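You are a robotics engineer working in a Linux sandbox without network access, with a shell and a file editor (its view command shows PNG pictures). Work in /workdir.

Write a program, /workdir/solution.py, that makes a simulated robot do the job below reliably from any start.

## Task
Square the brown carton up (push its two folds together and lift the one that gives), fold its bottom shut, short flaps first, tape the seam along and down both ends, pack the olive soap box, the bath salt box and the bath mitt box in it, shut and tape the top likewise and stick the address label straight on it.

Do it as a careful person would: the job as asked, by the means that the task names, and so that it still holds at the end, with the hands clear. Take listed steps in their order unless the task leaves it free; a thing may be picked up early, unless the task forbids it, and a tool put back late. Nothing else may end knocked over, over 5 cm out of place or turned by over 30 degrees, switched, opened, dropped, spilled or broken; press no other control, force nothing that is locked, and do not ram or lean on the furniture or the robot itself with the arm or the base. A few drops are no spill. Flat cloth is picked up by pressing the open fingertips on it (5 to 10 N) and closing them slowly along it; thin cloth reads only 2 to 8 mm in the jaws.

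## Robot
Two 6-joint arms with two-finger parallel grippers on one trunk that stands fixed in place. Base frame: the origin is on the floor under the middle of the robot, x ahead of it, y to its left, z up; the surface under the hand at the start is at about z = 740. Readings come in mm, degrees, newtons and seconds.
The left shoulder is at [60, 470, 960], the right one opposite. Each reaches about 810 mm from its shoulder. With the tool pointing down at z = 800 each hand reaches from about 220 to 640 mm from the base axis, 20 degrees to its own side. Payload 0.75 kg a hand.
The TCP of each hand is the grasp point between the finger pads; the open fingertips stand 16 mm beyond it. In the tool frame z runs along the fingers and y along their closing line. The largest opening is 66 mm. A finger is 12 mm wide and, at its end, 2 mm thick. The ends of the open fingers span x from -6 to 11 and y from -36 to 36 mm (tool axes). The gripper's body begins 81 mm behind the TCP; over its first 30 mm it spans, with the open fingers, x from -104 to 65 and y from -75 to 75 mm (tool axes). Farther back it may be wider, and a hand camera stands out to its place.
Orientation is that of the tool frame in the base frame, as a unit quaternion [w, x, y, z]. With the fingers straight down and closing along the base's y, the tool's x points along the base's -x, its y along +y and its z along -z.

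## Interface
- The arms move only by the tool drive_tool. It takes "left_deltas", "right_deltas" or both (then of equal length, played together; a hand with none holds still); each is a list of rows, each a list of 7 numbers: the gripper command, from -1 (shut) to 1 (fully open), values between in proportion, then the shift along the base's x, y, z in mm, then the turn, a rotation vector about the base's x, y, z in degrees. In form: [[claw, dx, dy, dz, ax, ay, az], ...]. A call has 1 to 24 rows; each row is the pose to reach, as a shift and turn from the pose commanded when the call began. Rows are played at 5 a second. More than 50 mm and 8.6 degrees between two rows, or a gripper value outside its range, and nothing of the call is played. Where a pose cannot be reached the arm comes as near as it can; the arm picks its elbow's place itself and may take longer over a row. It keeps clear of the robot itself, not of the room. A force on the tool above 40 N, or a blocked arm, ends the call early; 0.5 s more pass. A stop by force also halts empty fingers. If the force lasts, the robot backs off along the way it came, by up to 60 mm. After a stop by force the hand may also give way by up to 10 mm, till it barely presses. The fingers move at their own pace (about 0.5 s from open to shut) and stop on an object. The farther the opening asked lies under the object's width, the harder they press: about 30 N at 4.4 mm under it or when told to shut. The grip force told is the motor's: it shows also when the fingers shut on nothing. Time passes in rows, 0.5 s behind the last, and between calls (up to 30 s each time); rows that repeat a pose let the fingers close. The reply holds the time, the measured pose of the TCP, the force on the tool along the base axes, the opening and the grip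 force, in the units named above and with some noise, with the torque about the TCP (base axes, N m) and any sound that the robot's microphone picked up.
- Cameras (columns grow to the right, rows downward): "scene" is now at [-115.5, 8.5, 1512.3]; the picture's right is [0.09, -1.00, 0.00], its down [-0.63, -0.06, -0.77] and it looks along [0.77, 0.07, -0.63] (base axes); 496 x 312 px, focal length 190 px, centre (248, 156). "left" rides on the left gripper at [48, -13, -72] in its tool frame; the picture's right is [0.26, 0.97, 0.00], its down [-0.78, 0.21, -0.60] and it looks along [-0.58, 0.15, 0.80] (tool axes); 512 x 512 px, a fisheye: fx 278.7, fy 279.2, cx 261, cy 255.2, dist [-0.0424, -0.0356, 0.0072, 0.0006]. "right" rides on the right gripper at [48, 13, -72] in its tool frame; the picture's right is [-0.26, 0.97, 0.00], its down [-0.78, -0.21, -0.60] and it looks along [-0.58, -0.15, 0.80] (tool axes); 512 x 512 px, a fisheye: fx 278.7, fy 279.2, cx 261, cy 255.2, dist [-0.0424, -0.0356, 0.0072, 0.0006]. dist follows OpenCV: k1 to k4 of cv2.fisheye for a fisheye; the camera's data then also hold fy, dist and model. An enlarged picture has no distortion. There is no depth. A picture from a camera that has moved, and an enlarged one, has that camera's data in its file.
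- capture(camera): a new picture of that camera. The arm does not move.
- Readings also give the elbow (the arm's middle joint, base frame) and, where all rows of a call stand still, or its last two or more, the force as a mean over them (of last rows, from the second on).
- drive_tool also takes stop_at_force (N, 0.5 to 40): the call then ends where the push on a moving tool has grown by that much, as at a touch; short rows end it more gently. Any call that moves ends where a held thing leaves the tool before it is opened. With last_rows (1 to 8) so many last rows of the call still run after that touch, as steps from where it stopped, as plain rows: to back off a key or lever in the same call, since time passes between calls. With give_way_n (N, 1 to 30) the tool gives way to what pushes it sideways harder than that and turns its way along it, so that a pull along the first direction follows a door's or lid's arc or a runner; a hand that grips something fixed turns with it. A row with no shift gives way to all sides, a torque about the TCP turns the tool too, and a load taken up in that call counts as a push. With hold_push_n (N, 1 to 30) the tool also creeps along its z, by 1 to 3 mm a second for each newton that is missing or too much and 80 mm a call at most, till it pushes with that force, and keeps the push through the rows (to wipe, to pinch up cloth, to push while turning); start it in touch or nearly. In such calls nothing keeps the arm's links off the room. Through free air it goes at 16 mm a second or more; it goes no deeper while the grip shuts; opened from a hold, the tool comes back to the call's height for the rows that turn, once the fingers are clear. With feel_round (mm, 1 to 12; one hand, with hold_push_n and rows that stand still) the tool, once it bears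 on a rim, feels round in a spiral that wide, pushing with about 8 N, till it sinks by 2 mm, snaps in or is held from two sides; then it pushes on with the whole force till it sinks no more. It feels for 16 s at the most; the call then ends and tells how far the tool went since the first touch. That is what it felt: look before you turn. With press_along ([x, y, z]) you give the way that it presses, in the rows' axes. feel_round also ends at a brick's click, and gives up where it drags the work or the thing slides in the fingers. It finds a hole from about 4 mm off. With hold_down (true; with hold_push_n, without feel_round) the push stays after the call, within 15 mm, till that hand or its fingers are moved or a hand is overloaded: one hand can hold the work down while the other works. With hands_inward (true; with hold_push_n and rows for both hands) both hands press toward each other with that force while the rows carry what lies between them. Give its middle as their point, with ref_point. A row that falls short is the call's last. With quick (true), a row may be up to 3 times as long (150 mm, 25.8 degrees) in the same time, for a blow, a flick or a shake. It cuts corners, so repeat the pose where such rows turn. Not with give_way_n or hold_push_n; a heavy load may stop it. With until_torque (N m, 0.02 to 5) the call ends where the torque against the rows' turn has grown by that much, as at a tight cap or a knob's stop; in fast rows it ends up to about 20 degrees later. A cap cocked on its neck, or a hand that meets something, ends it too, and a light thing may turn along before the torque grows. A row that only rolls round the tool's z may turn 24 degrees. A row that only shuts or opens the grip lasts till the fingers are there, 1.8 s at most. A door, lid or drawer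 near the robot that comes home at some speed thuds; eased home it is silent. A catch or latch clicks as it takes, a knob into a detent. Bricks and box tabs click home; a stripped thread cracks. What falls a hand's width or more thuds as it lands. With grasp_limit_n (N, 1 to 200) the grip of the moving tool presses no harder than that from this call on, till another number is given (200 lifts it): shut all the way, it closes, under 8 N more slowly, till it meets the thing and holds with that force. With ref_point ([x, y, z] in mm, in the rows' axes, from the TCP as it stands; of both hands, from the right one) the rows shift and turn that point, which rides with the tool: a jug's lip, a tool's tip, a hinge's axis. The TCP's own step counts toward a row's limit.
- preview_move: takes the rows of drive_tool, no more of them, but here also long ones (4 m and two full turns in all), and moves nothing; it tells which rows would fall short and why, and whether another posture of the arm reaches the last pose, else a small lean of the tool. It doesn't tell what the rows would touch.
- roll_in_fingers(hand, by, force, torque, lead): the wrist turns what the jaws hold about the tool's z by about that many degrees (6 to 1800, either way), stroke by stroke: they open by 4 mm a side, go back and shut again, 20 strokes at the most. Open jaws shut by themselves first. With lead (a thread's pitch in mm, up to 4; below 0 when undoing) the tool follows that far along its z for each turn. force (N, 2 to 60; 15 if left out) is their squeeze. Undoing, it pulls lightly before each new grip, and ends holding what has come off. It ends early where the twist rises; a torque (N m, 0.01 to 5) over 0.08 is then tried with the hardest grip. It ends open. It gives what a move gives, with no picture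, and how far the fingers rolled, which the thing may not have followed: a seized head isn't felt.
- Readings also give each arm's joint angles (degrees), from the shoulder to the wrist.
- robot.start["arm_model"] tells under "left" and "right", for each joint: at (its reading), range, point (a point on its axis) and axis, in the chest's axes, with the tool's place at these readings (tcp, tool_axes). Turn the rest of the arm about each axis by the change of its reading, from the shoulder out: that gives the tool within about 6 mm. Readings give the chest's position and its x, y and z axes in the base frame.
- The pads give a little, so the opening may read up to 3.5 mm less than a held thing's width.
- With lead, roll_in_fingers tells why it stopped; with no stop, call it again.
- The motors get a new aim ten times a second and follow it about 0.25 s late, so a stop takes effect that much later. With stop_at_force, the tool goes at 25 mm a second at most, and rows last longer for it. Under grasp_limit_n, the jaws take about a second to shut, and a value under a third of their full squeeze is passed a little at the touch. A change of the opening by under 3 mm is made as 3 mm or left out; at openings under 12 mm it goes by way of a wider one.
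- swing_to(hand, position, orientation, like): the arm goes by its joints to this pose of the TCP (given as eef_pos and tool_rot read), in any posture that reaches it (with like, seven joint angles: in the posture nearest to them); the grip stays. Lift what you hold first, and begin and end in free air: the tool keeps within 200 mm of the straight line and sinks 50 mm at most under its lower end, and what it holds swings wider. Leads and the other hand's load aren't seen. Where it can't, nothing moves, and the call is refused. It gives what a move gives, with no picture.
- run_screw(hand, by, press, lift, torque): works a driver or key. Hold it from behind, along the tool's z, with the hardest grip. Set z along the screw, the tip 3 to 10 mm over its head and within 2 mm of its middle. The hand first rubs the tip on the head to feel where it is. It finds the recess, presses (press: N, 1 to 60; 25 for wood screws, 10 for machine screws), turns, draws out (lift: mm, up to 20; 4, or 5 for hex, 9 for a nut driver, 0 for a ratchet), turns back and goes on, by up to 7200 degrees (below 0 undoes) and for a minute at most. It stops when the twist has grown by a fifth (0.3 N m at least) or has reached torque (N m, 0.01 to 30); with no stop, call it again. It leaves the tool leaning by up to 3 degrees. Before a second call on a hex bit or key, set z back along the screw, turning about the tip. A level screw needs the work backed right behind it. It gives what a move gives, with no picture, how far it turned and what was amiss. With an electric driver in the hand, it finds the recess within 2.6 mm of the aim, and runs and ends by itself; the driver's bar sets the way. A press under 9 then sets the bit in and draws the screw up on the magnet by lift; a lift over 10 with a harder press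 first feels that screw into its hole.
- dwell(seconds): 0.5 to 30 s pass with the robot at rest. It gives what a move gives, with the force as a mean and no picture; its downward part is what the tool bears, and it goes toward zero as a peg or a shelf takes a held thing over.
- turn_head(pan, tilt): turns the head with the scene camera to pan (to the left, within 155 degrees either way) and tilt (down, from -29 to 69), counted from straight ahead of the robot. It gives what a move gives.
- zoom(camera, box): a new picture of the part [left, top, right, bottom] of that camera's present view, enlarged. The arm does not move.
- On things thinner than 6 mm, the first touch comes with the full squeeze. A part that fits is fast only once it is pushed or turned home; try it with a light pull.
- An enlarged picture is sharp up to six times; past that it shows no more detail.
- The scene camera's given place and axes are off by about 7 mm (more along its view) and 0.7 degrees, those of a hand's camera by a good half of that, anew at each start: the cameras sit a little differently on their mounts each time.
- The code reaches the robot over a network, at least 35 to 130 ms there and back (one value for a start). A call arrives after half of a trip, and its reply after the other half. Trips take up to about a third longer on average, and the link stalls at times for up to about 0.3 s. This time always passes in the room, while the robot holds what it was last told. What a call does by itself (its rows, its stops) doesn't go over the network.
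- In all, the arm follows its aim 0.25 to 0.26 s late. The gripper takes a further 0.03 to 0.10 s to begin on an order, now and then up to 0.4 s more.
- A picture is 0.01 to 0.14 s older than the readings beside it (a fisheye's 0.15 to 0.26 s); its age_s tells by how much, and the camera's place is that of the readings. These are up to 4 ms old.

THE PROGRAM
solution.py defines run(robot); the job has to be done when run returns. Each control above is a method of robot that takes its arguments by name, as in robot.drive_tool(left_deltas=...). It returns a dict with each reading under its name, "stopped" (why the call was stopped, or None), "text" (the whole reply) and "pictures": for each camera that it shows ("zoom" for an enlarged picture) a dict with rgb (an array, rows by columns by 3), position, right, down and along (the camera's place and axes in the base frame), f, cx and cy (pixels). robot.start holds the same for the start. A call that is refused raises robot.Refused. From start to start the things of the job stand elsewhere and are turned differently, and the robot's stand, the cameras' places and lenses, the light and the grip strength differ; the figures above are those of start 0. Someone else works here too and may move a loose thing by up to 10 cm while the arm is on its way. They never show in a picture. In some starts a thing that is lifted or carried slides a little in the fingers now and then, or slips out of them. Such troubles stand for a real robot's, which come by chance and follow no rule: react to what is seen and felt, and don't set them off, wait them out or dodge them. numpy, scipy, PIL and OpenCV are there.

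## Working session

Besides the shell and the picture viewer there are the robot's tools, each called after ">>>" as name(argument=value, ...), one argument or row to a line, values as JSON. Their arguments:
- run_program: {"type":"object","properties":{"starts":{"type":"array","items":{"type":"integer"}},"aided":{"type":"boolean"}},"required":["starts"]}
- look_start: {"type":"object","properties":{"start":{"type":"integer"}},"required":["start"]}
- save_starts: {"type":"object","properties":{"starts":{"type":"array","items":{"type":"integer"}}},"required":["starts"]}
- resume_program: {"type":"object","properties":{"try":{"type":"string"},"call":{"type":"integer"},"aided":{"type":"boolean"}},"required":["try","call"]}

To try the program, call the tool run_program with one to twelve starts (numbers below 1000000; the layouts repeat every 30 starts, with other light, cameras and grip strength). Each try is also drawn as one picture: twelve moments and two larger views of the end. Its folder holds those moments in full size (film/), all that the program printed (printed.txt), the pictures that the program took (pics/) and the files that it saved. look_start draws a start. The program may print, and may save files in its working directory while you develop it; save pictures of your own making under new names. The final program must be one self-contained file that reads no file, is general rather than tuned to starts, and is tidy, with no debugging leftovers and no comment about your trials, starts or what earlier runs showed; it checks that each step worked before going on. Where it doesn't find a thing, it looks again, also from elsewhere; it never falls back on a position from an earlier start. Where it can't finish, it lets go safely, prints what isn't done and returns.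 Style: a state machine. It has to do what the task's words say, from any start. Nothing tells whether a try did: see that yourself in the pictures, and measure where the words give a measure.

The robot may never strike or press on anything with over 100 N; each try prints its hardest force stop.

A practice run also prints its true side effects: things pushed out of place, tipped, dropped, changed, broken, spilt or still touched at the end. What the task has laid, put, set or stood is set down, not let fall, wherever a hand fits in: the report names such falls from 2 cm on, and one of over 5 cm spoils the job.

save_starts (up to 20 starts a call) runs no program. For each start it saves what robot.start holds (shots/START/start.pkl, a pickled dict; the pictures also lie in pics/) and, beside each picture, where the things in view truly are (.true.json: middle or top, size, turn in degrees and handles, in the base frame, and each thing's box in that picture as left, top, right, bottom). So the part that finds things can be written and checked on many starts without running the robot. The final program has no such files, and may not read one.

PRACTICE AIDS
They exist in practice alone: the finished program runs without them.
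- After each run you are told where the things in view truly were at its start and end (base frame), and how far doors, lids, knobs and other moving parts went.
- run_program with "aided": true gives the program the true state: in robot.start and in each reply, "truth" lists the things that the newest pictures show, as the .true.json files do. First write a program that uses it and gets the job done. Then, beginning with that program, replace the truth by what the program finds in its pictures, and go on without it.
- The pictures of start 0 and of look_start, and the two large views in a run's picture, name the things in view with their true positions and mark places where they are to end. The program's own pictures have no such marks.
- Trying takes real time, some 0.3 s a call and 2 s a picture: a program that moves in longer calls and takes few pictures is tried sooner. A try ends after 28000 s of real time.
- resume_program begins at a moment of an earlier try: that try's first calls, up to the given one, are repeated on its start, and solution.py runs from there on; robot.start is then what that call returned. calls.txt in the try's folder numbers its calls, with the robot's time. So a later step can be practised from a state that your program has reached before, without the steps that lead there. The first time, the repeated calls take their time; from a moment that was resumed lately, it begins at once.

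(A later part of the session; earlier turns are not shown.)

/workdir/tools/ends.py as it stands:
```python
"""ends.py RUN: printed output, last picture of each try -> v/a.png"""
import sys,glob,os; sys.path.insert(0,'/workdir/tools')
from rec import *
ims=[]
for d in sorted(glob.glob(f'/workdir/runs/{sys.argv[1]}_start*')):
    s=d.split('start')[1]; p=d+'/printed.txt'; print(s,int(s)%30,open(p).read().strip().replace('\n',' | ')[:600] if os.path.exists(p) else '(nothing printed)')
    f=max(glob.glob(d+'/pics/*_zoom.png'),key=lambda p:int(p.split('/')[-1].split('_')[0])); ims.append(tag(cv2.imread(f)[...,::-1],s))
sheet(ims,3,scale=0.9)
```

>>> run_program(
  starts=[626084,293211,665570,515566,702671,484883,191556,301743,429774,687195],
)

```text
start 626084: the program ran to its end; ended at 994 s after 574 calls; force stops 0; side effects: none; picture: runs/114_start626084/film.png
truly, at the start (base frame, mm): brown carton middle [399.0, 88.0, 742.0], turned -86.0 degrees; olive soap box middle [389.0, 418.0, 776.0], turned -180.0 degrees; brown carton inside top [357.0, 85.0, 813.0], turned -86.0 degrees; bath salt box middle [349.0, 340.0, 781.0], turned -180.0 degrees; bath mitt box middle [384.0, 262.0, 779.0], turned -180.0 degrees; address label middle [406.0, -430.0, 815.0], turned -78.0 degrees; brown carton back bottom flap middle [325.0, -57.0, 751.0], turned to 0.0 degrees (shut 90.0, open 0.0); brown carton back wall middle [409.0, -51.0, 751.0], turned to 178.0 degrees (shut 90.0, open 0.0); brown carton front bottom flap middle [316.0, 82.0, 742.0], turned to 0.0 degrees (shut 90.0, open 0.0); brown carton back top flap middle [493.0, -45.0, 751.0], turned to 0.0 degrees (shut 90.0, open 0.0); brown carton left bottom flap middle [317.0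, 113.0, 748.0], turned to 0.0 degrees (shut 90.0, open 0.0); brown carton left wall middle [397.0, 118.0, 748.0], turned to 2.0 degrees (shut 90.0, open 0.0); red tape gun middle [426.0, -241.0, 769.0], turned 10.0 degrees; brown carton front top flap middle [483.0, 94.0, 742.0], turned to 0.0 degrees (shut 90.0, open 0.0); brown carton left top flap middle [477.0, 124.0, 748.0], turned to 0.0 degrees (shut 90.0, open 0.0); gift board middle [369.0, 340.0, 744.0], turned -180.0 degrees
truly, at the end (base frame, mm): brown carton middle [322.0, -42.0, 790.0], turned 151.0 degrees; olive soap box middle [350.0, 10.0, 771.0], turned 62.0 degrees; brown carton inside top [357.0, 21.0, 748.0], turned 151.0 degrees; bath salt box middle [402.0, -25.0, 780.0], turned 63.0 degrees; bath mitt box middle [309.0, 38.0, 778.0], turned 62.0 degrees; address label middle [352.0, -22.0, 840.0], turned -121.0 degrees; label feeder middle [443.0, -421.0, 777.0], turned -78.0 degrees
truly, parts that move: brown carton back bottom flap turns from 90 (shut) to 0 (open) degrees: 0 at the start, -99.2 to 90.4 on the way, 90 at the end; brown carton back wall turns from 90 (shut) to 0 (open) degrees: 178 at the start, 45 to 178 on the way, 90.2 at the end; brown carton front bottom flap turns from 90 (shut) to 0 (open) degrees: 0 at the start, -1.1 to 90.6 on the way, 90 at the end; brown carton back top flap turns from 90 (shut) to 0 (open) degrees: 0 at the start, -1.2 to 90.4 on the way, 90.3 at the end; brown carton left bottom flap turns from 90 (shut) to 0 (open) degrees: 0 at the start, 0 to 124.1 on the way, 89.7 at the end; brown carton left wall turns from 90 (shut) to 0 (open) degrees: 2 at the start, 2 to 135 on the way, 89.8 at the end; brown carton front top flap turns from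 90 (shut) to 0 (open) degrees: 0 at the start, -2 to 90.8 on the way, 90.3 at the end; brown carton left top flap turns from 90 (shut) to 0 (open) degrees: 0 at the start, -2.5 to 107.3 on the way, 89.9 at the end

start 293211: the program ran to its end; ended at 1019 s after 588 calls; force stops 0; side effects: none; picture: runs/114_start293211/film.png
truly, at the start (base frame, mm): olive soap box middle [364.0, 586.0, 776.0], turned -113.0 degrees; brown carton inside top [396.0, 256.0, 813.0], turned -128.0 degrees; bath salt box middle [421.0, 519.0, 781.0], turned -113.0 degrees; bath mitt box middle [506.0, 521.0, 779.0], turned -113.0 degrees; address label middle [383.0, -322.0, 815.0], turned -90.0 degrees; brown carton back wall middle [344.0, 120.0, 751.0], turned to 178.0 degrees (shut 90.0, open 0.0); brown carton right bottom flap middle [262.0, 145.0, 744.0], turned to -0.0 degrees (shut 90.0, open 0.0); brown carton back top flap middle [410.0, 69.0, 751.0], turned to 0.0 degrees (shut 90.0, open 0.0); brown carton back bottom flap middle [277.0, 171.0, 751.0], turned to 0.0 degrees (shut 90.0, open 0.0); red tape gun middle [447.0, -149.0, 769.0], turned -4.0 degrees; brown carton left bottom flap middle [384.0, 303.0, 748.0], turned to 0.0 degrees (shut 90.0, open 0.0); brown carton front top flap middle [496.0, 180.0, 742.0], turned to 0.0 degrees (shut 90.0, open 0.0); brown carton front bottom flap middle [363.0, 282.0, 742.0], turned to 0.0 degrees (shut 90.0, open 0.0); brown carton left wall middle [447.0, 255.0, 748.0], turned to 2.0 degrees (shut 90.0, open 0.0); brown carton left top flap middle [511.0, 206.0, 748.0], turned to 0.0 degrees (shut 90.0, open 0.0); gift board middle [428.0, 537.0, 744.0], turned -113.0 degrees
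truly, at the end (base frame, mm): brown carton middle [336.0, -13.0, 790.0], turned 154.0 degrees; olive soap box middle [361.0, 43.0, 771.0], turned 65.0 degrees; brown carton inside top [368.0, 52.0, 748.0], turned 154.0 degrees; bath salt box middle [417.0, 8.0, 780.0], turned 64.0 degrees; bath mitt box middle [317.0, 72.0, 778.0], turned 65.0 degrees; address label middle [368.0, 10.0, 840.0], turned -118.0 degrees; gift board middle [428.0, 537.0, 744.0], turned -113.0 degrees
truly, parts that move: brown carton back wall turns from 90 (shut) to 0 (open) degrees: 178 at the start, 45 to 178 on the way, 90.7 at the end; brown carton right bottom flap turns from 90 (shut) to 0 (open) degrees: -0 at the start, -0.1 to 112.4 on the way, 89.7 at the end; brown carton back top flap turns from 90 (shut) to 0 (open) degrees: 0 at the start, -2 to 90.4 on the way, 90.3 at the end; brown carton back bottom flap turns from 90 (shut) to 0 (open) degrees: 0 at the start, -81.9 to 90.4 on the way, 90 at the end; brown carton left bottom flap turns from 90 (shut) to 0 (open) degrees: 0 at the start, 0 to 130.5 on the way, 89.7 at the end; brown carton front top flap turns from 90 (shut) to 0 (open) degrees: 0 at the start, -0.6 to 90.8 on the way, 90.3 at the end; brown carton front bottom flap turns from 90 (shut) to 0 (open) degrees: 0 at the start, -1.3 to 90.4 on the way, 90 at the end; brown carton left wall turns from 90 (shut) to 0 (open) degrees: 2 at the start, 2 to 135 on the way, 89.3 at the end

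start 665570: the program ran to its end; ended at 970 s after 548 calls; force stops 0; side effects: none; picture: runs/114_start665570/film.png
truly, at the start (base frame, mm): brown carton middle [404.0, 79.0, 742.0], turned -71.0 degrees; olive soap box middle [467.0, 272.0, 776.0], turned -14.0 degrees; brown carton inside top [364.0, 66.0, 814.0], turned -71.0 degrees; bath salt box middle [525.0, 338.0, 781.0], turned -14.0 degrees; bath mitt box middle [510.0, 422.0, 779.0], turned -14.0 degrees; address label middle [429.0, -452.0, 815.0], turned -120.0 degrees; brown carton back bottom flap middle [371.0, -80.0, 751.0], turned to 0.0 degrees (shut 90.0, open 0.0); brown carton back wall middle [450.0, -53.0, 751.0], turned to 178.0 degrees (shut 90.0, open 0.0); gift board middle [505.0, 343.0, 744.0], turned -14.0 degrees; brown carton front bottom flap middle [325.0, 52.0, 742.0], turned to -0.0 degrees (shut 90.0, open 0.0); brown carton left bottom flap middle [318.0, 81.0, 748.0], turned to 0.0 degrees (shut 90.0, open 0.0); brown carton back top flap middle [529.0, -25.0, 751.0], turned to 0.0 degrees (shut 90.0, open 0.0); brown carton left wall middle [394.0, 108.0, 748.0], turned to 2.0 degrees (shut 90.0, open 0.0); brown carton left top flap middle [469.0, 134.0, 748.0], turned to 0.0 degrees (shut 90.0, open 0.0); red tape gun middle [464.0, -269.0, 769.0], turned 1.0 degrees; brown carton front top flap middle [483.0, 107.0, 742.0], turned to -0.0 degrees (shut 90.0, open 0.0)
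truly, at the end (base frame, mm): brown carton middle [330.0, -40.0, 790.0], turned 152.0 degrees; olive soap box middle [358.0, 13.0, 771.0], turned -118.0 degrees; brown carton inside top [364.0, 23.0, 748.0], turned 152.0 degrees; bath salt box middle [409.0, -23.0, 780.0], turned -117.0 degrees; bath mitt box middle [316.0, 41.0, 778.0], turned -118.0 degrees; address label middle [359.0, -20.0, 840.0], turned -123.0 degrees; label feeder middle [462.0, -471.0, 777.0], turned -120.0 degrees
truly, parts that move: brown carton back bottom flap turns from 90 (shut) to 0 (open) degrees: 0 at the start, -89.1 to 90.4 on the way, 90 at the end; brown carton back wall turns from 90 (shut) to 0 (open) degrees: 178 at the start, 45 to 178 on the way, 91.3 at the end; brown carton front bottom flap turns from 90 (shut) to 0 (open) degrees: -0 at the start, -1.2 to 90.6 on the way, 90 at the end; brown carton left bottom flap turns from 90 (shut) to 0 (open) degrees: 0 at the start, 0 to 121.6 on the way, 89.7 at the end; brown carton back top flap turns from 90 (shut) to 0 (open) degrees: 0 at the start, -1.4 to 90.4 on the way, 90.3 at the end; brown carton left wall turns from 90 (shut) to 0 (open) degrees: 2 at the start, 2 to 135 on the way, 88.7 at the end; brown carton left top flap turns from 90 (shut) to 0 (open) degrees: 0 at the start, -2.8 to 107.5 on the way, 90 at the end; brown carton front top flap turns from 90 (shut) to 0 (open) degrees: -0 at the start, -0.7 to 90.7 on the way, 90.3 at the end

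start 515566: the program ran to its end; ended at 1011 s after 562 calls; force stops 1, the hardest at 41 N; side effects: none; picture: runs/114_start515566/film.png
truly, at the start (base frame, mm): brown carton middle [400.0, 15.0, 742.0], turned -64.0 degrees; olive soap box middle [431.0, 401.0, 776.0], turned -169.0 degrees; brown carton inside top [362.0, -4.0, 813.0], turned -64.0 degrees; bath salt box middle [407.0, 317.0, 781.0], turned -169.0 degrees; bath mitt box middle [457.0, 247.0, 779.0], turned -169.0 degrees; address label middle [439.0, -510.0, 815.0], turned -118.0 degrees; brown carton left top flap middle [459.0, 77.0, 748.0], turned to 0.0 degrees (shut 90.0, open 0.0); brown carton left wall middle [387.0, 42.0, 748.0], turned to 2.0 degrees (shut 90.0, open 0.0); brown carton back bottom flap middle [387.0, -148.0, 751.0], turned to 0.0 degrees (shut 90.0, open 0.0); gift board middle [427.0, 320.0, 744.0], turned -169.0 degrees; brown carton front bottom flap middle [325.0, -23.0, 742.0], turned to 0.0 degrees (shut 90.0, open 0.0); brown carton left bottom flap middle [315.0, 6.0, 748.0], turned to 0.0 degrees (shut 90.0, open 0.0); brown carton front top flap middle [475.0, 52.0, 742.0], turned to 0.0 degrees (shut 90.0, open 0.0); brown carton back wall middle [462.0, -111.0, 751.0], turned to 178.0 degrees (shut 90.0, open 0.0); brown carton back top flap middle [537.0, -74.0, 751.0], turned to 0.0 degrees (shut 90.0, open 0.0); red tape gun middle [441.0, -326.0, 769.0], turned -11.0 degrees
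truly, at the end (base frame, mm): brown carton middle [328.0, -39.0, 790.0], turned 152.0 degrees; olive soap box middle [352.0, 13.0, 771.0], turned 62.0 degrees; brown carton inside top [361.0, 24.0, 748.0], turned 152.0 degrees; bath salt box middle [405.0, -22.0, 780.0], turned 63.0 degrees; bath mitt box middle [314.0, 40.0, 778.0], turned 62.0 degrees; address label middle [356.0, -17.0, 840.0], turned -118.0 degrees; label feeder middle [473.0, -528.0, 777.0], turned -118.0 degrees
truly, parts that move: brown carton left top flap turns from 90 (shut) to 0 (open) degrees: 0 at the start, -1.9 to 107.5 on the way, 89.9 at the end; brown carton left wall turns from 90 (shut) to 0 (open) degrees: 2 at the start, 2 to 135 on the way, 89 at the end; brown carton back bottom flap turns from 90 (shut) to 0 (open) degrees: 0 at the start, -83.2 to 90.4 on the way, 90 at the end; brown carton front bottom flap turns from 90 (shut) to 0 (open) degrees: 0 at the start, -0.2 to 90.6 on the way, 90 at the end; brown carton left bottom flap turns from 90 (shut) to 0 (open) degrees: 0 at the start, 0 to 123 on the way, 89.7 at the end; brown carton front top flap turns from 90 (shut) to 0 (open) degrees: 0 at the start, -1.4 to 90.7 on the way, 90.3 at the end; brown carton back wall turns from 90 (shut) to 0 (open) degrees: 178 at the start, 45 to 178 on the way, 91 at the end; brown carton back top flap turns from 90 (shut) to 0 (open) degrees: 0 at the start, -1.1 to 90.3 on the way, 90.3 at the end

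start 702671: the program ran to its end; ended at 1000 s after 582 calls; force stops 0; side effects: none; picture: runs/114_start702671/film.png
truly, at the start (base frame, mm): brown carton middle [462.0, 47.0, 742.0], turned -91.0 degrees; olive soap box middle [508.0, 366.0, 776.0], turned 179.0 degrees; brown carton inside top [420.0, 48.0, 813.0], turned -91.0 degrees; bath salt box middle [466.0, 289.0, 781.0], turned 179.0 degrees; bath mitt box middle [499.0, 210.0, 779.0], turned 179.0 degrees; address label middle [454.0, -458.0, 815.0], turned -83.0 degrees; gift board middle [486.0, 288.0, 744.0], turned 179.0 degrees; brown carton back bottom flap middle [375.0, -91.0, 751.0], turned to 0.0 degrees (shut 90.0, open 0.0); brown carton left bottom flap middle [383.0, 79.0, 748.0], turned to 0.0 degrees (shut 90.0, open 0.0); brown carton left wall middle [463.0, 77.0, 748.0], turned to 2.0 degrees (shut 90.0, open 0.0); brown carton front bottom flap middle [378.0, 49.0, 742.0], turned to 0.0 degrees (shut 90.0, open 0.0); brown carton back wall middle [459.0, -93.0, 751.0], turned to 178.0 degrees (shut 90.0, open 0.0); brown carton left top flap middle [543.0, 75.0, 748.0], turned to 0.0 degrees (shut 90.0, open 0.0); brown carton front top flap middle [546.0, 45.0, 742.0], turned to 0.0 degrees (shut 90.0, open 0.0); red tape gun middle [432.0, -284.0, 769.0], turned 5.0 degrees; brown carton back top flap middle [542.0, -95.0, 751.0], turned to 0.0 degrees (shut 90.0, open 0.0)
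truly, at the end (base frame, mm): brown carton middle [327.0, -37.0, 790.0], turned 153.0 degrees; olive soap box middle [351.0, 14.0, 771.0], turned 61.0 degrees; brown carton inside top [360.0, 26.0, 748.0], turned 153.0 degrees; bath salt box middle [408.0, -20.0, 780.0], turned 64.0 degrees; bath mitt box middle [310.0, 42.0, 778.0], turned 63.0 degrees; address label middle [359.0, -9.0, 840.0], turned -117.0 degrees; label feeder middle [492.0, -453.0, 777.0], turned -83.0 degrees
truly, parts that move: brown carton back bottom flap turns from 90 (shut) to 0 (open) degrees: 0 at the start, -100.6 to 90.4 on the way, 90 at the end; brown carton left bottom flap turns from 90 (shut) to 0 (open) degrees: 0 at the start, 0 to 122 on the way, 89.7 at the end; brown carton left wall turns from 90 (shut) to 0 (open) degrees: 2 at the start, 2 to 135 on the way, 89.9 at the end; brown carton front bottom flap turns from 90 (shut) to 0 (open) degrees: 0 at the start, -1.6 to 90.7 on the way, 90 at the end; brown carton back wall turns from 90 (shut) to 0 (open) degrees: 178 at the start, 45 to 178 on the way, 90.1 at the end; brown carton left top flap turns from 90 (shut) to 0 (open) degrees: 0 at the start, -2.6 to 107.9 on the way, 89.9 at the end; brown carton front top flap turns from 90 (shut) to 0 (open) degrees: 0 at the start, -1.4 to 90.7 on the way, 90.3 at the end; brown carton back top flap turns from 90 (shut) to 0 (open) degrees: 0 at the start, -1.3 to 90.4 on the way, 90.3 at the end

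start 484883: the program ran to its end; ended at 1012 s after 562 calls; force stops 0; side effects: none; picture: runs/114_start484883/film.png
truly, at the start (base frame, mm): olive soap box middle [581.0, 371.0, 776.0], turned 118.0 degrees; brown carton inside top [411.0, 94.0, 813.0], turned -92.0 degrees; bath salt box middle [494.0, 369.0, 781.0], turned 118.0 degrees; bath mitt box middle [442.0, 301.0, 779.0], turned 118.0 degrees; address label middle [428.0, -436.0, 815.0], turned -76.0 degrees; brown carton back bottom flap middle [365.0, -45.0, 751.0], turned to 0.0 degrees (shut 90.0, open 0.0); brown carton back wall middle [449.0, -47.0, 751.0], turned to 178.0 degrees (shut 90.0, open 0.0); brown carton front bottom flap middle [370.0, 95.0, 742.0], turned to 0.0 degrees (shut 90.0, open 0.0); brown carton left bottom flap middle [374.0, 125.0, 748.0], turned to 0.0 degrees (shut 90.0, open 0.0); brown carton back top flap middle [533.0, -50.0, 751.0], turned to 0.0 degrees (shut 90.0, open 0.0); brown carton left wall middle [454.0, 123.0, 748.0], turned to 2.0 degrees (shut 90.0, open 0.0); red tape gun middle [429.0, -237.0, 769.0], turned 4.0 degrees; brown carton front top flap middle [537.0, 90.0, 742.0], turned to 0.0 degrees (shut 90.0, open 0.0); brown carton left top flap middle [534.0, 120.0, 748.0], turned to 0.0 degrees (shut 90.0, open 0.0); gift board middle [503.0, 351.0, 744.0], turned 118.0 degrees
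truly, at the end (base frame, mm): brown carton middle [331.0, -42.0, 790.0], turned 152.0 degrees; olive soap box middle [357.0, 12.0, 771.0], turned 63.0 degrees; brown carton inside top [365.0, 21.0, 748.0], turned 152.0 degrees; bath salt box middle [407.0, -21.0, 780.0], turned 63.0 degrees; bath mitt box middle [314.0, 43.0, 778.0], turned 62.0 degrees; address label middle [359.0, -15.0, 840.0], turned -119.0 degrees; label feeder middle [465.0, -426.0, 777.0], turned -76.0 degrees
truly, parts that move: brown carton back bottom flap turns from 90 (shut) to 0 (open) degrees: 0 at the start, -81.1 to 90.4 on the way, 90 at the end; brown carton back wall turns from 90 (shut) to 0 (open) degrees: 178 at the start, 45 to 178 on the way, 90.9 at the end; brown carton front bottom flap turns from 90 (shut) to 0 (open) degrees: 0 at the start, -1.4 to 90.6 on the way, 90 at the end; brown carton left bottom flap turns from 90 (shut) to 0 (open) degrees: 0 at the start, 0 to 121.6 on the way, 89.7 at the end; brown carton back top flap turns from 90 (shut) to 0 (open) degrees: 0 at the start, -1.5 to 90.3 on the way, 90.3 at the end; brown carton left wall turns from 90 (shut) to 0 (open) degrees: 2 at the start, 2 to 135 on the way, 89.1 at the end; brown carton front top flap turns from 90 (shut) to 0 (open) degrees: 0 at the start, -1.1 to 90.7 on the way, 90.3 at the end; brown carton left top flap turns from 90 (shut) to 0 (open) degrees: 0 at the start, -2 to 106.7 on the way, 89.9 at the end

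start 191556: the program ran to its end; ended at 1025 s after 584 calls; force stops 0; side effects: none; picture: runs/114_start191556/film.png
truly, at the start (base frame, mm): brown carton middle [372.0, 64.0, 742.0], turned -96.0 degrees; olive soap box middle [434.0, 440.0, 776.0], turned -156.0 degrees; brown carton inside top [330.0, 68.0, 813.0], turned -96.0 degrees; bath salt box middle [430.0, 353.0, 781.0], turned -156.0 degrees; bath mitt box middle [494.0, 296.0, 779.0], turned -156.0 degrees; address label middle [432.0, -455.0, 815.0], turned -90.0 degrees; brown carton back wall middle [358.0, -75.0, 751.0], turned to 178.0 degrees (shut 90.0, open 0.0); brown carton back bottom flap middle [275.0, -67.0, 751.0], turned to 0.0 degrees (shut 90.0, open 0.0); brown carton back top flap middle [442.0, -83.0, 751.0], turned to 0.0 degrees (shut 90.0, open 0.0); gift board middle [448.0, 361.0, 744.0], turned -156.0 degrees; brown carton front bottom flap middle [288.0, 72.0, 742.0], turned to 0.0 degrees (shut 90.0, open 0.0); brown carton left wall middle [375.0, 94.0, 748.0], turned to 2.0 degrees (shut 90.0, open 0.0); brown carton front top flap middle [455.0, 56.0, 742.0], turned to 0.0 degrees (shut 90.0, open 0.0); brown carton left bottom flap middle [295.0, 102.0, 748.0], turned to 0.0 degrees (shut 90.0, open 0.0); brown carton left top flap middle [454.0, 87.0, 748.0], turned to 0.0 degrees (shut 90.0, open 0.0); red tape gun middle [420.0, -310.0, 769.0], turned 0.0 degrees
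truly, at the end (base frame, mm): brown carton middle [325.0, -42.0, 790.0], turned 152.0 degrees; olive soap box middle [350.0, 11.0, 771.0], turned 63.0 degrees; brown carton inside top [358.0, 21.0, 748.0], turned 152.0 degrees; bath salt box middle [401.0, -26.0, 780.0], turned 62.0 degrees; bath mitt box middle [306.0, 41.0, 778.0], turned 62.0 degrees; address label middle [355.0, -18.0, 840.0], turned -118.0 degrees; label feeder middle [470.0, -455.0, 777.0], turned -90.0 degrees
truly, parts that move: brown carton back wall turns from 90 (shut) to 0 (open) degrees: 178 at the start, 45 to 178 on the way, 90.9 at the end; brown carton back bottom flap turns from 90 (shut) to 0 (open) degrees: 0 at the start, -93.7 to 90.4 on the way, 90 at the end; brown carton back top flap turns from 90 (shut) to 0 (open) degrees: 0 at the start, -0.8 to 90.4 on the way, 90.3 at the end; brown carton front bottom flap turns from 90 (shut) to 0 (open) degrees: 0 at the start, -1.3 to 90.7 on the way, 90 at the end; brown carton left wall turns from 90 (shut) to 0 (open) degrees: 2 at the start, 2 to 135 on the way, 89.1 at the end; brown carton front top flap turns from 90 (shut) to 0 (open) degrees: 0 at the start, -2 to 90.7 on the way, 90.3 at the end; brown carton left bottom flap turns from 90 (shut) to 0 (open) degrees: 0 at the start, 0 to 120.5 on the way, 89.7 at the end; brown carton left top flap turns from 90 (shut) to 0 (open) degrees: 0 at the start, -1.7 to 107.3 on the way, 89.9 at the end

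start 301743: the program ran to its end; ended at 996 s after 595 calls; force stops 1, the hardest at 40 N; side effects: none; picture: runs/114_start301743/film.png
truly, at the start (base frame, mm): olive soap box middle [395.0, 375.0, 776.0], turned -132.0 degrees; brown carton inside top [439.0, 23.0, 813.0], turned -89.0 degrees; bath salt box middle [426.0, 293.0, 781.0], turned -132.0 degrees; bath mitt box middle [507.0, 267.0, 779.0], turned -132.0 degrees; address label middle [475.0, -552.0, 815.0], turned -69.0 degrees; brown carton back bottom flap middle [400.0, -118.0, 751.0], turned to 0.0 degrees (shut 90.0, open 0.0); brown carton back wall middle [484.0, -116.0, 751.0], turned to 178.0 degrees (shut 90.0, open 0.0); brown carton left bottom flap middle [400.0, 52.0, 748.0], turned to 0.0 degrees (shut 90.0, open 0.0); brown carton front bottom flap middle [397.0, 22.0, 742.0], turned to 0.0 degrees (shut 90.0, open 0.0); brown carton left wall middle [480.0, 54.0, 748.0], turned to 2.0 degrees (shut 90.0, open 0.0); red tape gun middle [432.0, -338.0, 769.0], turned -8.0 degrees; gift board middle [439.0, 308.0, 744.0], turned -132.0 degrees; brown carton back top flap middle [568.0, -114.0, 751.0], turned to 0.0 degrees (shut 90.0, open 0.0); brown carton left top flap middle [560.0, 56.0, 748.0], turned to 0.0 degrees (shut 90.0, open 0.0)
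truly, at the end (base frame, mm): brown carton middle [326.0, -40.0, 790.0], turned 152.0 degrees; olive soap box middle [352.0, 15.0, 771.0], turned 61.0 degrees; brown carton inside top [360.0, 23.0, 748.0], turned 152.0 degrees; bath salt box middle [403.0, -23.0, 780.0], turned 62.0 degrees; bath mitt box middle [309.0, 45.0, 778.0], turned 64.0 degrees; address label middle [360.0, -15.0, 840.0], turned -118.0 degrees; label feeder middle [511.0, -538.0, 777.0], turned -69.0 degrees
truly, parts that move: brown carton back bottom flap turns from 90 (shut) to 0 (open) degrees: 0 at the start, -84.3 to 90.4 on the way, 90 at the end; brown carton back wall turns from 90 (shut) to 0 (open) degrees: 178 at the start, 45 to 178 on the way, 91.4 at the end; brown carton left bottom flap turns from 90 (shut) to 0 (open) degrees: 0 at the start, 0 to 119.5 on the way, 89.7 at the end; brown carton front bottom flap turns from 90 (shut) to 0 (open) degrees: 0 at the start, -1.3 to 90.6 on the way, 90 at the end; brown carton left wall turns from 90 (shut) to 0 (open) degrees: 2 at the start, 2 to 135 on the way, 88.6 at the end; brown carton back top flap turns from 90 (shut) to 0 (open) degrees: 0 at the start, -1.5 to 90.4 on the way, 90.3 at the end; brown carton left top flap turns from 90 (shut) to 0 (open) degrees: 0 at the start, -1.2 to 107.3 on the way, 89.9 at the end; brown carton front top flap turns from 90 (shut) to 0 (open) degrees: 0 at the start, -1.2 to 90.7 on the way, 90.3 at the end
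take box: a move was stopped (stopped in row 7 (left hand): the held thing left the tool; the commanded pose is now the measured one)
take box: a move was stopped (something is in the way)

start 429774: the program ran to its end; ended at 554 s after 382 calls; force stops 0; side effects: none; picture: runs/114_start429774/film.png
truly, at the start (base frame, mm): olive soap box middle [650.0, 460.0, 776.0], turned 102.0 degrees; brown carton inside top [473.0, 196.0, 813.0], turned -135.0 degrees; bath salt box middle [565.0, 483.0, 781.0], turned 102.0 degrees; bath mitt box middle [496.0, 433.0, 779.0], turned 102.0 degrees; address label middle [517.0, -326.0, 815.0], turned -109.0 degrees; brown carton right bottom flap middle [327.0, 102.0, 744.0], turned to -0.0 degrees (shut 90.0, open 0.0); brown carton back bottom flap middle [345.0, 126.0, 751.0], turned to 0.0 degrees (shut 90.0, open 0.0); brown carton back wall middle [404.0, 67.0, 751.0], turned to 178.0 degrees (shut 90.0, open 0.0); brown carton back top flap middle [464.0, 8.0, 751.0], turned to 0.0 degrees (shut 90.0, open 0.0); red tape gun middle [494.0, -141.0, 769.0], turned 7.0 degrees; brown carton front bottom flap middle [443.0, 226.0, 742.0], turned to 0.0 degrees (shut 90.0, open 0.0); brown carton left bottom flap middle [467.0, 244.0, 748.0], turned to 0.0 degrees (shut 90.0, open 0.0); brown carton left wall middle [524.0, 188.0, 748.0], turned to 2.0 degrees (shut 90.0, open 0.0); brown carton front top flap middle [563.0, 108.0, 742.0], turned to 0.0 degrees (shut 90.0, open 0.0); gift board middle [569.0, 464.0, 744.0], turned 102.0 degrees; brown carton left top flap middle [581.0, 132.0, 748.0], turned to 0.0 degrees (shut 90.0, open 0.0)
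truly, at the end (base frame, mm): brown carton middle [353.0, -9.0, 859.0], turned -23.0 degrees; olive soap box middle [650.0, 460.0, 776.0], turned 102.0 degrees; bath salt box middle [565.0, 483.0, 781.0], turned 102.0 degrees; bath mitt box middle [496.0, 433.0, 779.0], turned 102.0 degrees; address label middle [517.0, -326.0, 815.0], turned -109.0 degrees
truly, parts that move: brown carton right bottom flap turns from 90 (shut) to 0 (open) degrees: -0 at the start, -1.3 to 104.5 on the way, 87.5 at the end; brown carton back bottom flap turns from 90 (shut) to 0 (open) degrees: 0 at the start, -73.6 to 90.3 on the way, 52.2 at the end; brown carton back wall turns from 90 (shut) to 0 (open) degrees: 178 at the start, 45 to 178 on the way, 90.9 at the end; brown carton back top flap turns from 90 (shut) to 0 (open) degrees: 0 at the start, -1.4 to 5.1 on the way, 0.3 at the end; brown carton front bottom flap turns from 90 (shut) to 0 (open) degrees: 0 at the start, -1.2 to 90.8 on the way, 52.4 at the end; brown carton left bottom flap turns from 90 (shut) to 0 (open) degrees: 0 at the start, 0 to 122.5 on the way, 87.5 at the end; brown carton left wall turns from 90 (shut) to 0 (open) degrees: 2 at the start, 2 to 135 on the way, 89.1 at the end; brown carton front top flap turns from 90 (shut) to 0 (open) degrees: 0 at the start, -1.3 to 5.8 on the way, 1.7 at the end
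tape first end: a move was stopped (stopped in row 7 (right hand): the held thing left the tool; the commanded pose is now the measured one)
take gun: the tape gun is not to be seen
take gun: the tape gun is not to be seen
take gun: the tape gun is not to be seen
take gun: the tape gun is not to be seen
take gun: the tape gun is not to be seen
take gun: the tape gun is not to be seen
take gun: the tape gun is not to be seen
Not done: tape the bottom, pack the olive soap box, pack the bath salt box, pack the bath mitt box, fold the top shut, tape the top, stick the label on

start 687195: the program ran to its end; ended at 1029 s after 573 calls; force stops 0; side effects: none; picture: runs/114_start687195/film.png
truly, at the start (base frame, mm): olive soap box middle [317.0, 273.0, 776.0], turned -29.0 degrees; brown carton inside top [356.0, 69.0, 813.0], turned -119.0 degrees; bath salt box middle [390.0, 322.0, 781.0], turned -29.0 degrees; bath mitt box middle [398.0, 407.0, 779.0], turned -29.0 degrees; address label middle [373.0, -499.0, 815.0], turned -74.0 degrees; brown carton back wall middle [324.0, -74.0, 751.0], turned to 178.0 degrees (shut 90.0, open 0.0); brown carton back top flap middle [397.0, -115.0, 751.0], turned to 0.0 degrees (shut 90.0, open 0.0); brown carton back bottom flap middle [251.0, -32.0, 751.0], turned to 0.0 degrees (shut 90.0, open 0.0); brown carton front top flap middle [466.0, 7.0, 742.0], turned to 0.0 degrees (shut 90.0, open 0.0); brown carton left wall middle [408.0, 74.0, 748.0], turned to 2.0 degrees (shut 90.0, open 0.0); brown carton left top flap middle [477.0, 35.0, 748.0], turned to 0.0 degrees (shut 90.0, open 0.0); brown carton front bottom flap middle [320.0, 89.0, 742.0], turned to 0.0 degrees (shut 90.0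, open 0.0); gift board middle [373.0, 331.0, 744.0], turned -29.0 degrees; red tape gun middle [432.0, -284.0, 769.0], turned -8.0 degrees; brown carton left bottom flap middle [338.0, 114.0, 748.0], turned to 0.0 degrees (shut 90.0, open 0.0)
truly, at the end (base frame, mm): brown carton middle [331.0, -42.0, 790.0], turned 153.0 degrees; olive soap box middle [358.0, 10.0, 771.0], turned -116.0 degrees; brown carton inside top [364.0, 22.0, 748.0], turned 153.0 degrees; bath salt box middle [414.0, -25.0, 780.0], turned -115.0 degrees; bath mitt box middle [316.0, 39.0, 778.0], turned -115.0 degrees; address label middle [368.0, -20.0, 840.0], turned -118.0 degrees; label feeder middle [410.0, -488.0, 777.0], turned -74.0 degrees
truly, parts that move: brown carton back wall turns from 90 (shut) to 0 (open) degrees: 178 at the start, 45 to 178 on the way, 90.9 at the end; brown carton back top flap turns from 90 (shut) to 0 (open) degrees: 0 at the start, -2 to 90.4 on the way, 90.3 at the end; brown carton back bottom flap turns from 90 (shut) to 0 (open) degrees: 0 at the start, -102 to 90.4 on the way, 90 at the end; brown carton front top flap turns from 90 (shut) to 0 (open) degrees: 0 at the start, -1 to 90.8 on the way, 90.3 at the end; brown carton left wall turns from 90 (shut) to 0 (open) degrees: 2 at the start, 2 to 135 on the way, 89.1 at the end; brown carton left top flap turns from 90 (shut) to 0 (open) degrees: 0 at the start, -1.7 to 107.8 on the way, 90 at the end; brown carton front bottom flap turns from 90 (shut) to 0 (open) degrees: 0 at the start, -0.1 to 90.5 on the way, 90 at the end; brown carton left bottom flap turns from 90 (shut) to 0 (open) degrees: 0 at the start, 0 to 121 on the way, 89.7 at the end
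```

```bash
cd /workdir; python3 tools/ends.py 114 | cut -c1-200
```

```text
191556 6 
293211 21 
301743 3 take box: a move was stopped (stopped in row 7 (left hand): the held thing left the tool; the commanded pose is now the measured one) | take box: a move was stopped (something is in the way)
429774 24 tape first end: a move was stopped (stopped in row 7 (right hand): the held thing left the tool; the commanded pose is now the measured one) | take gun: the tape gun is not to be seen | take
484883 23 
515566 16 
626084 14 
665570 20 
687195 15 
702671 11 
```

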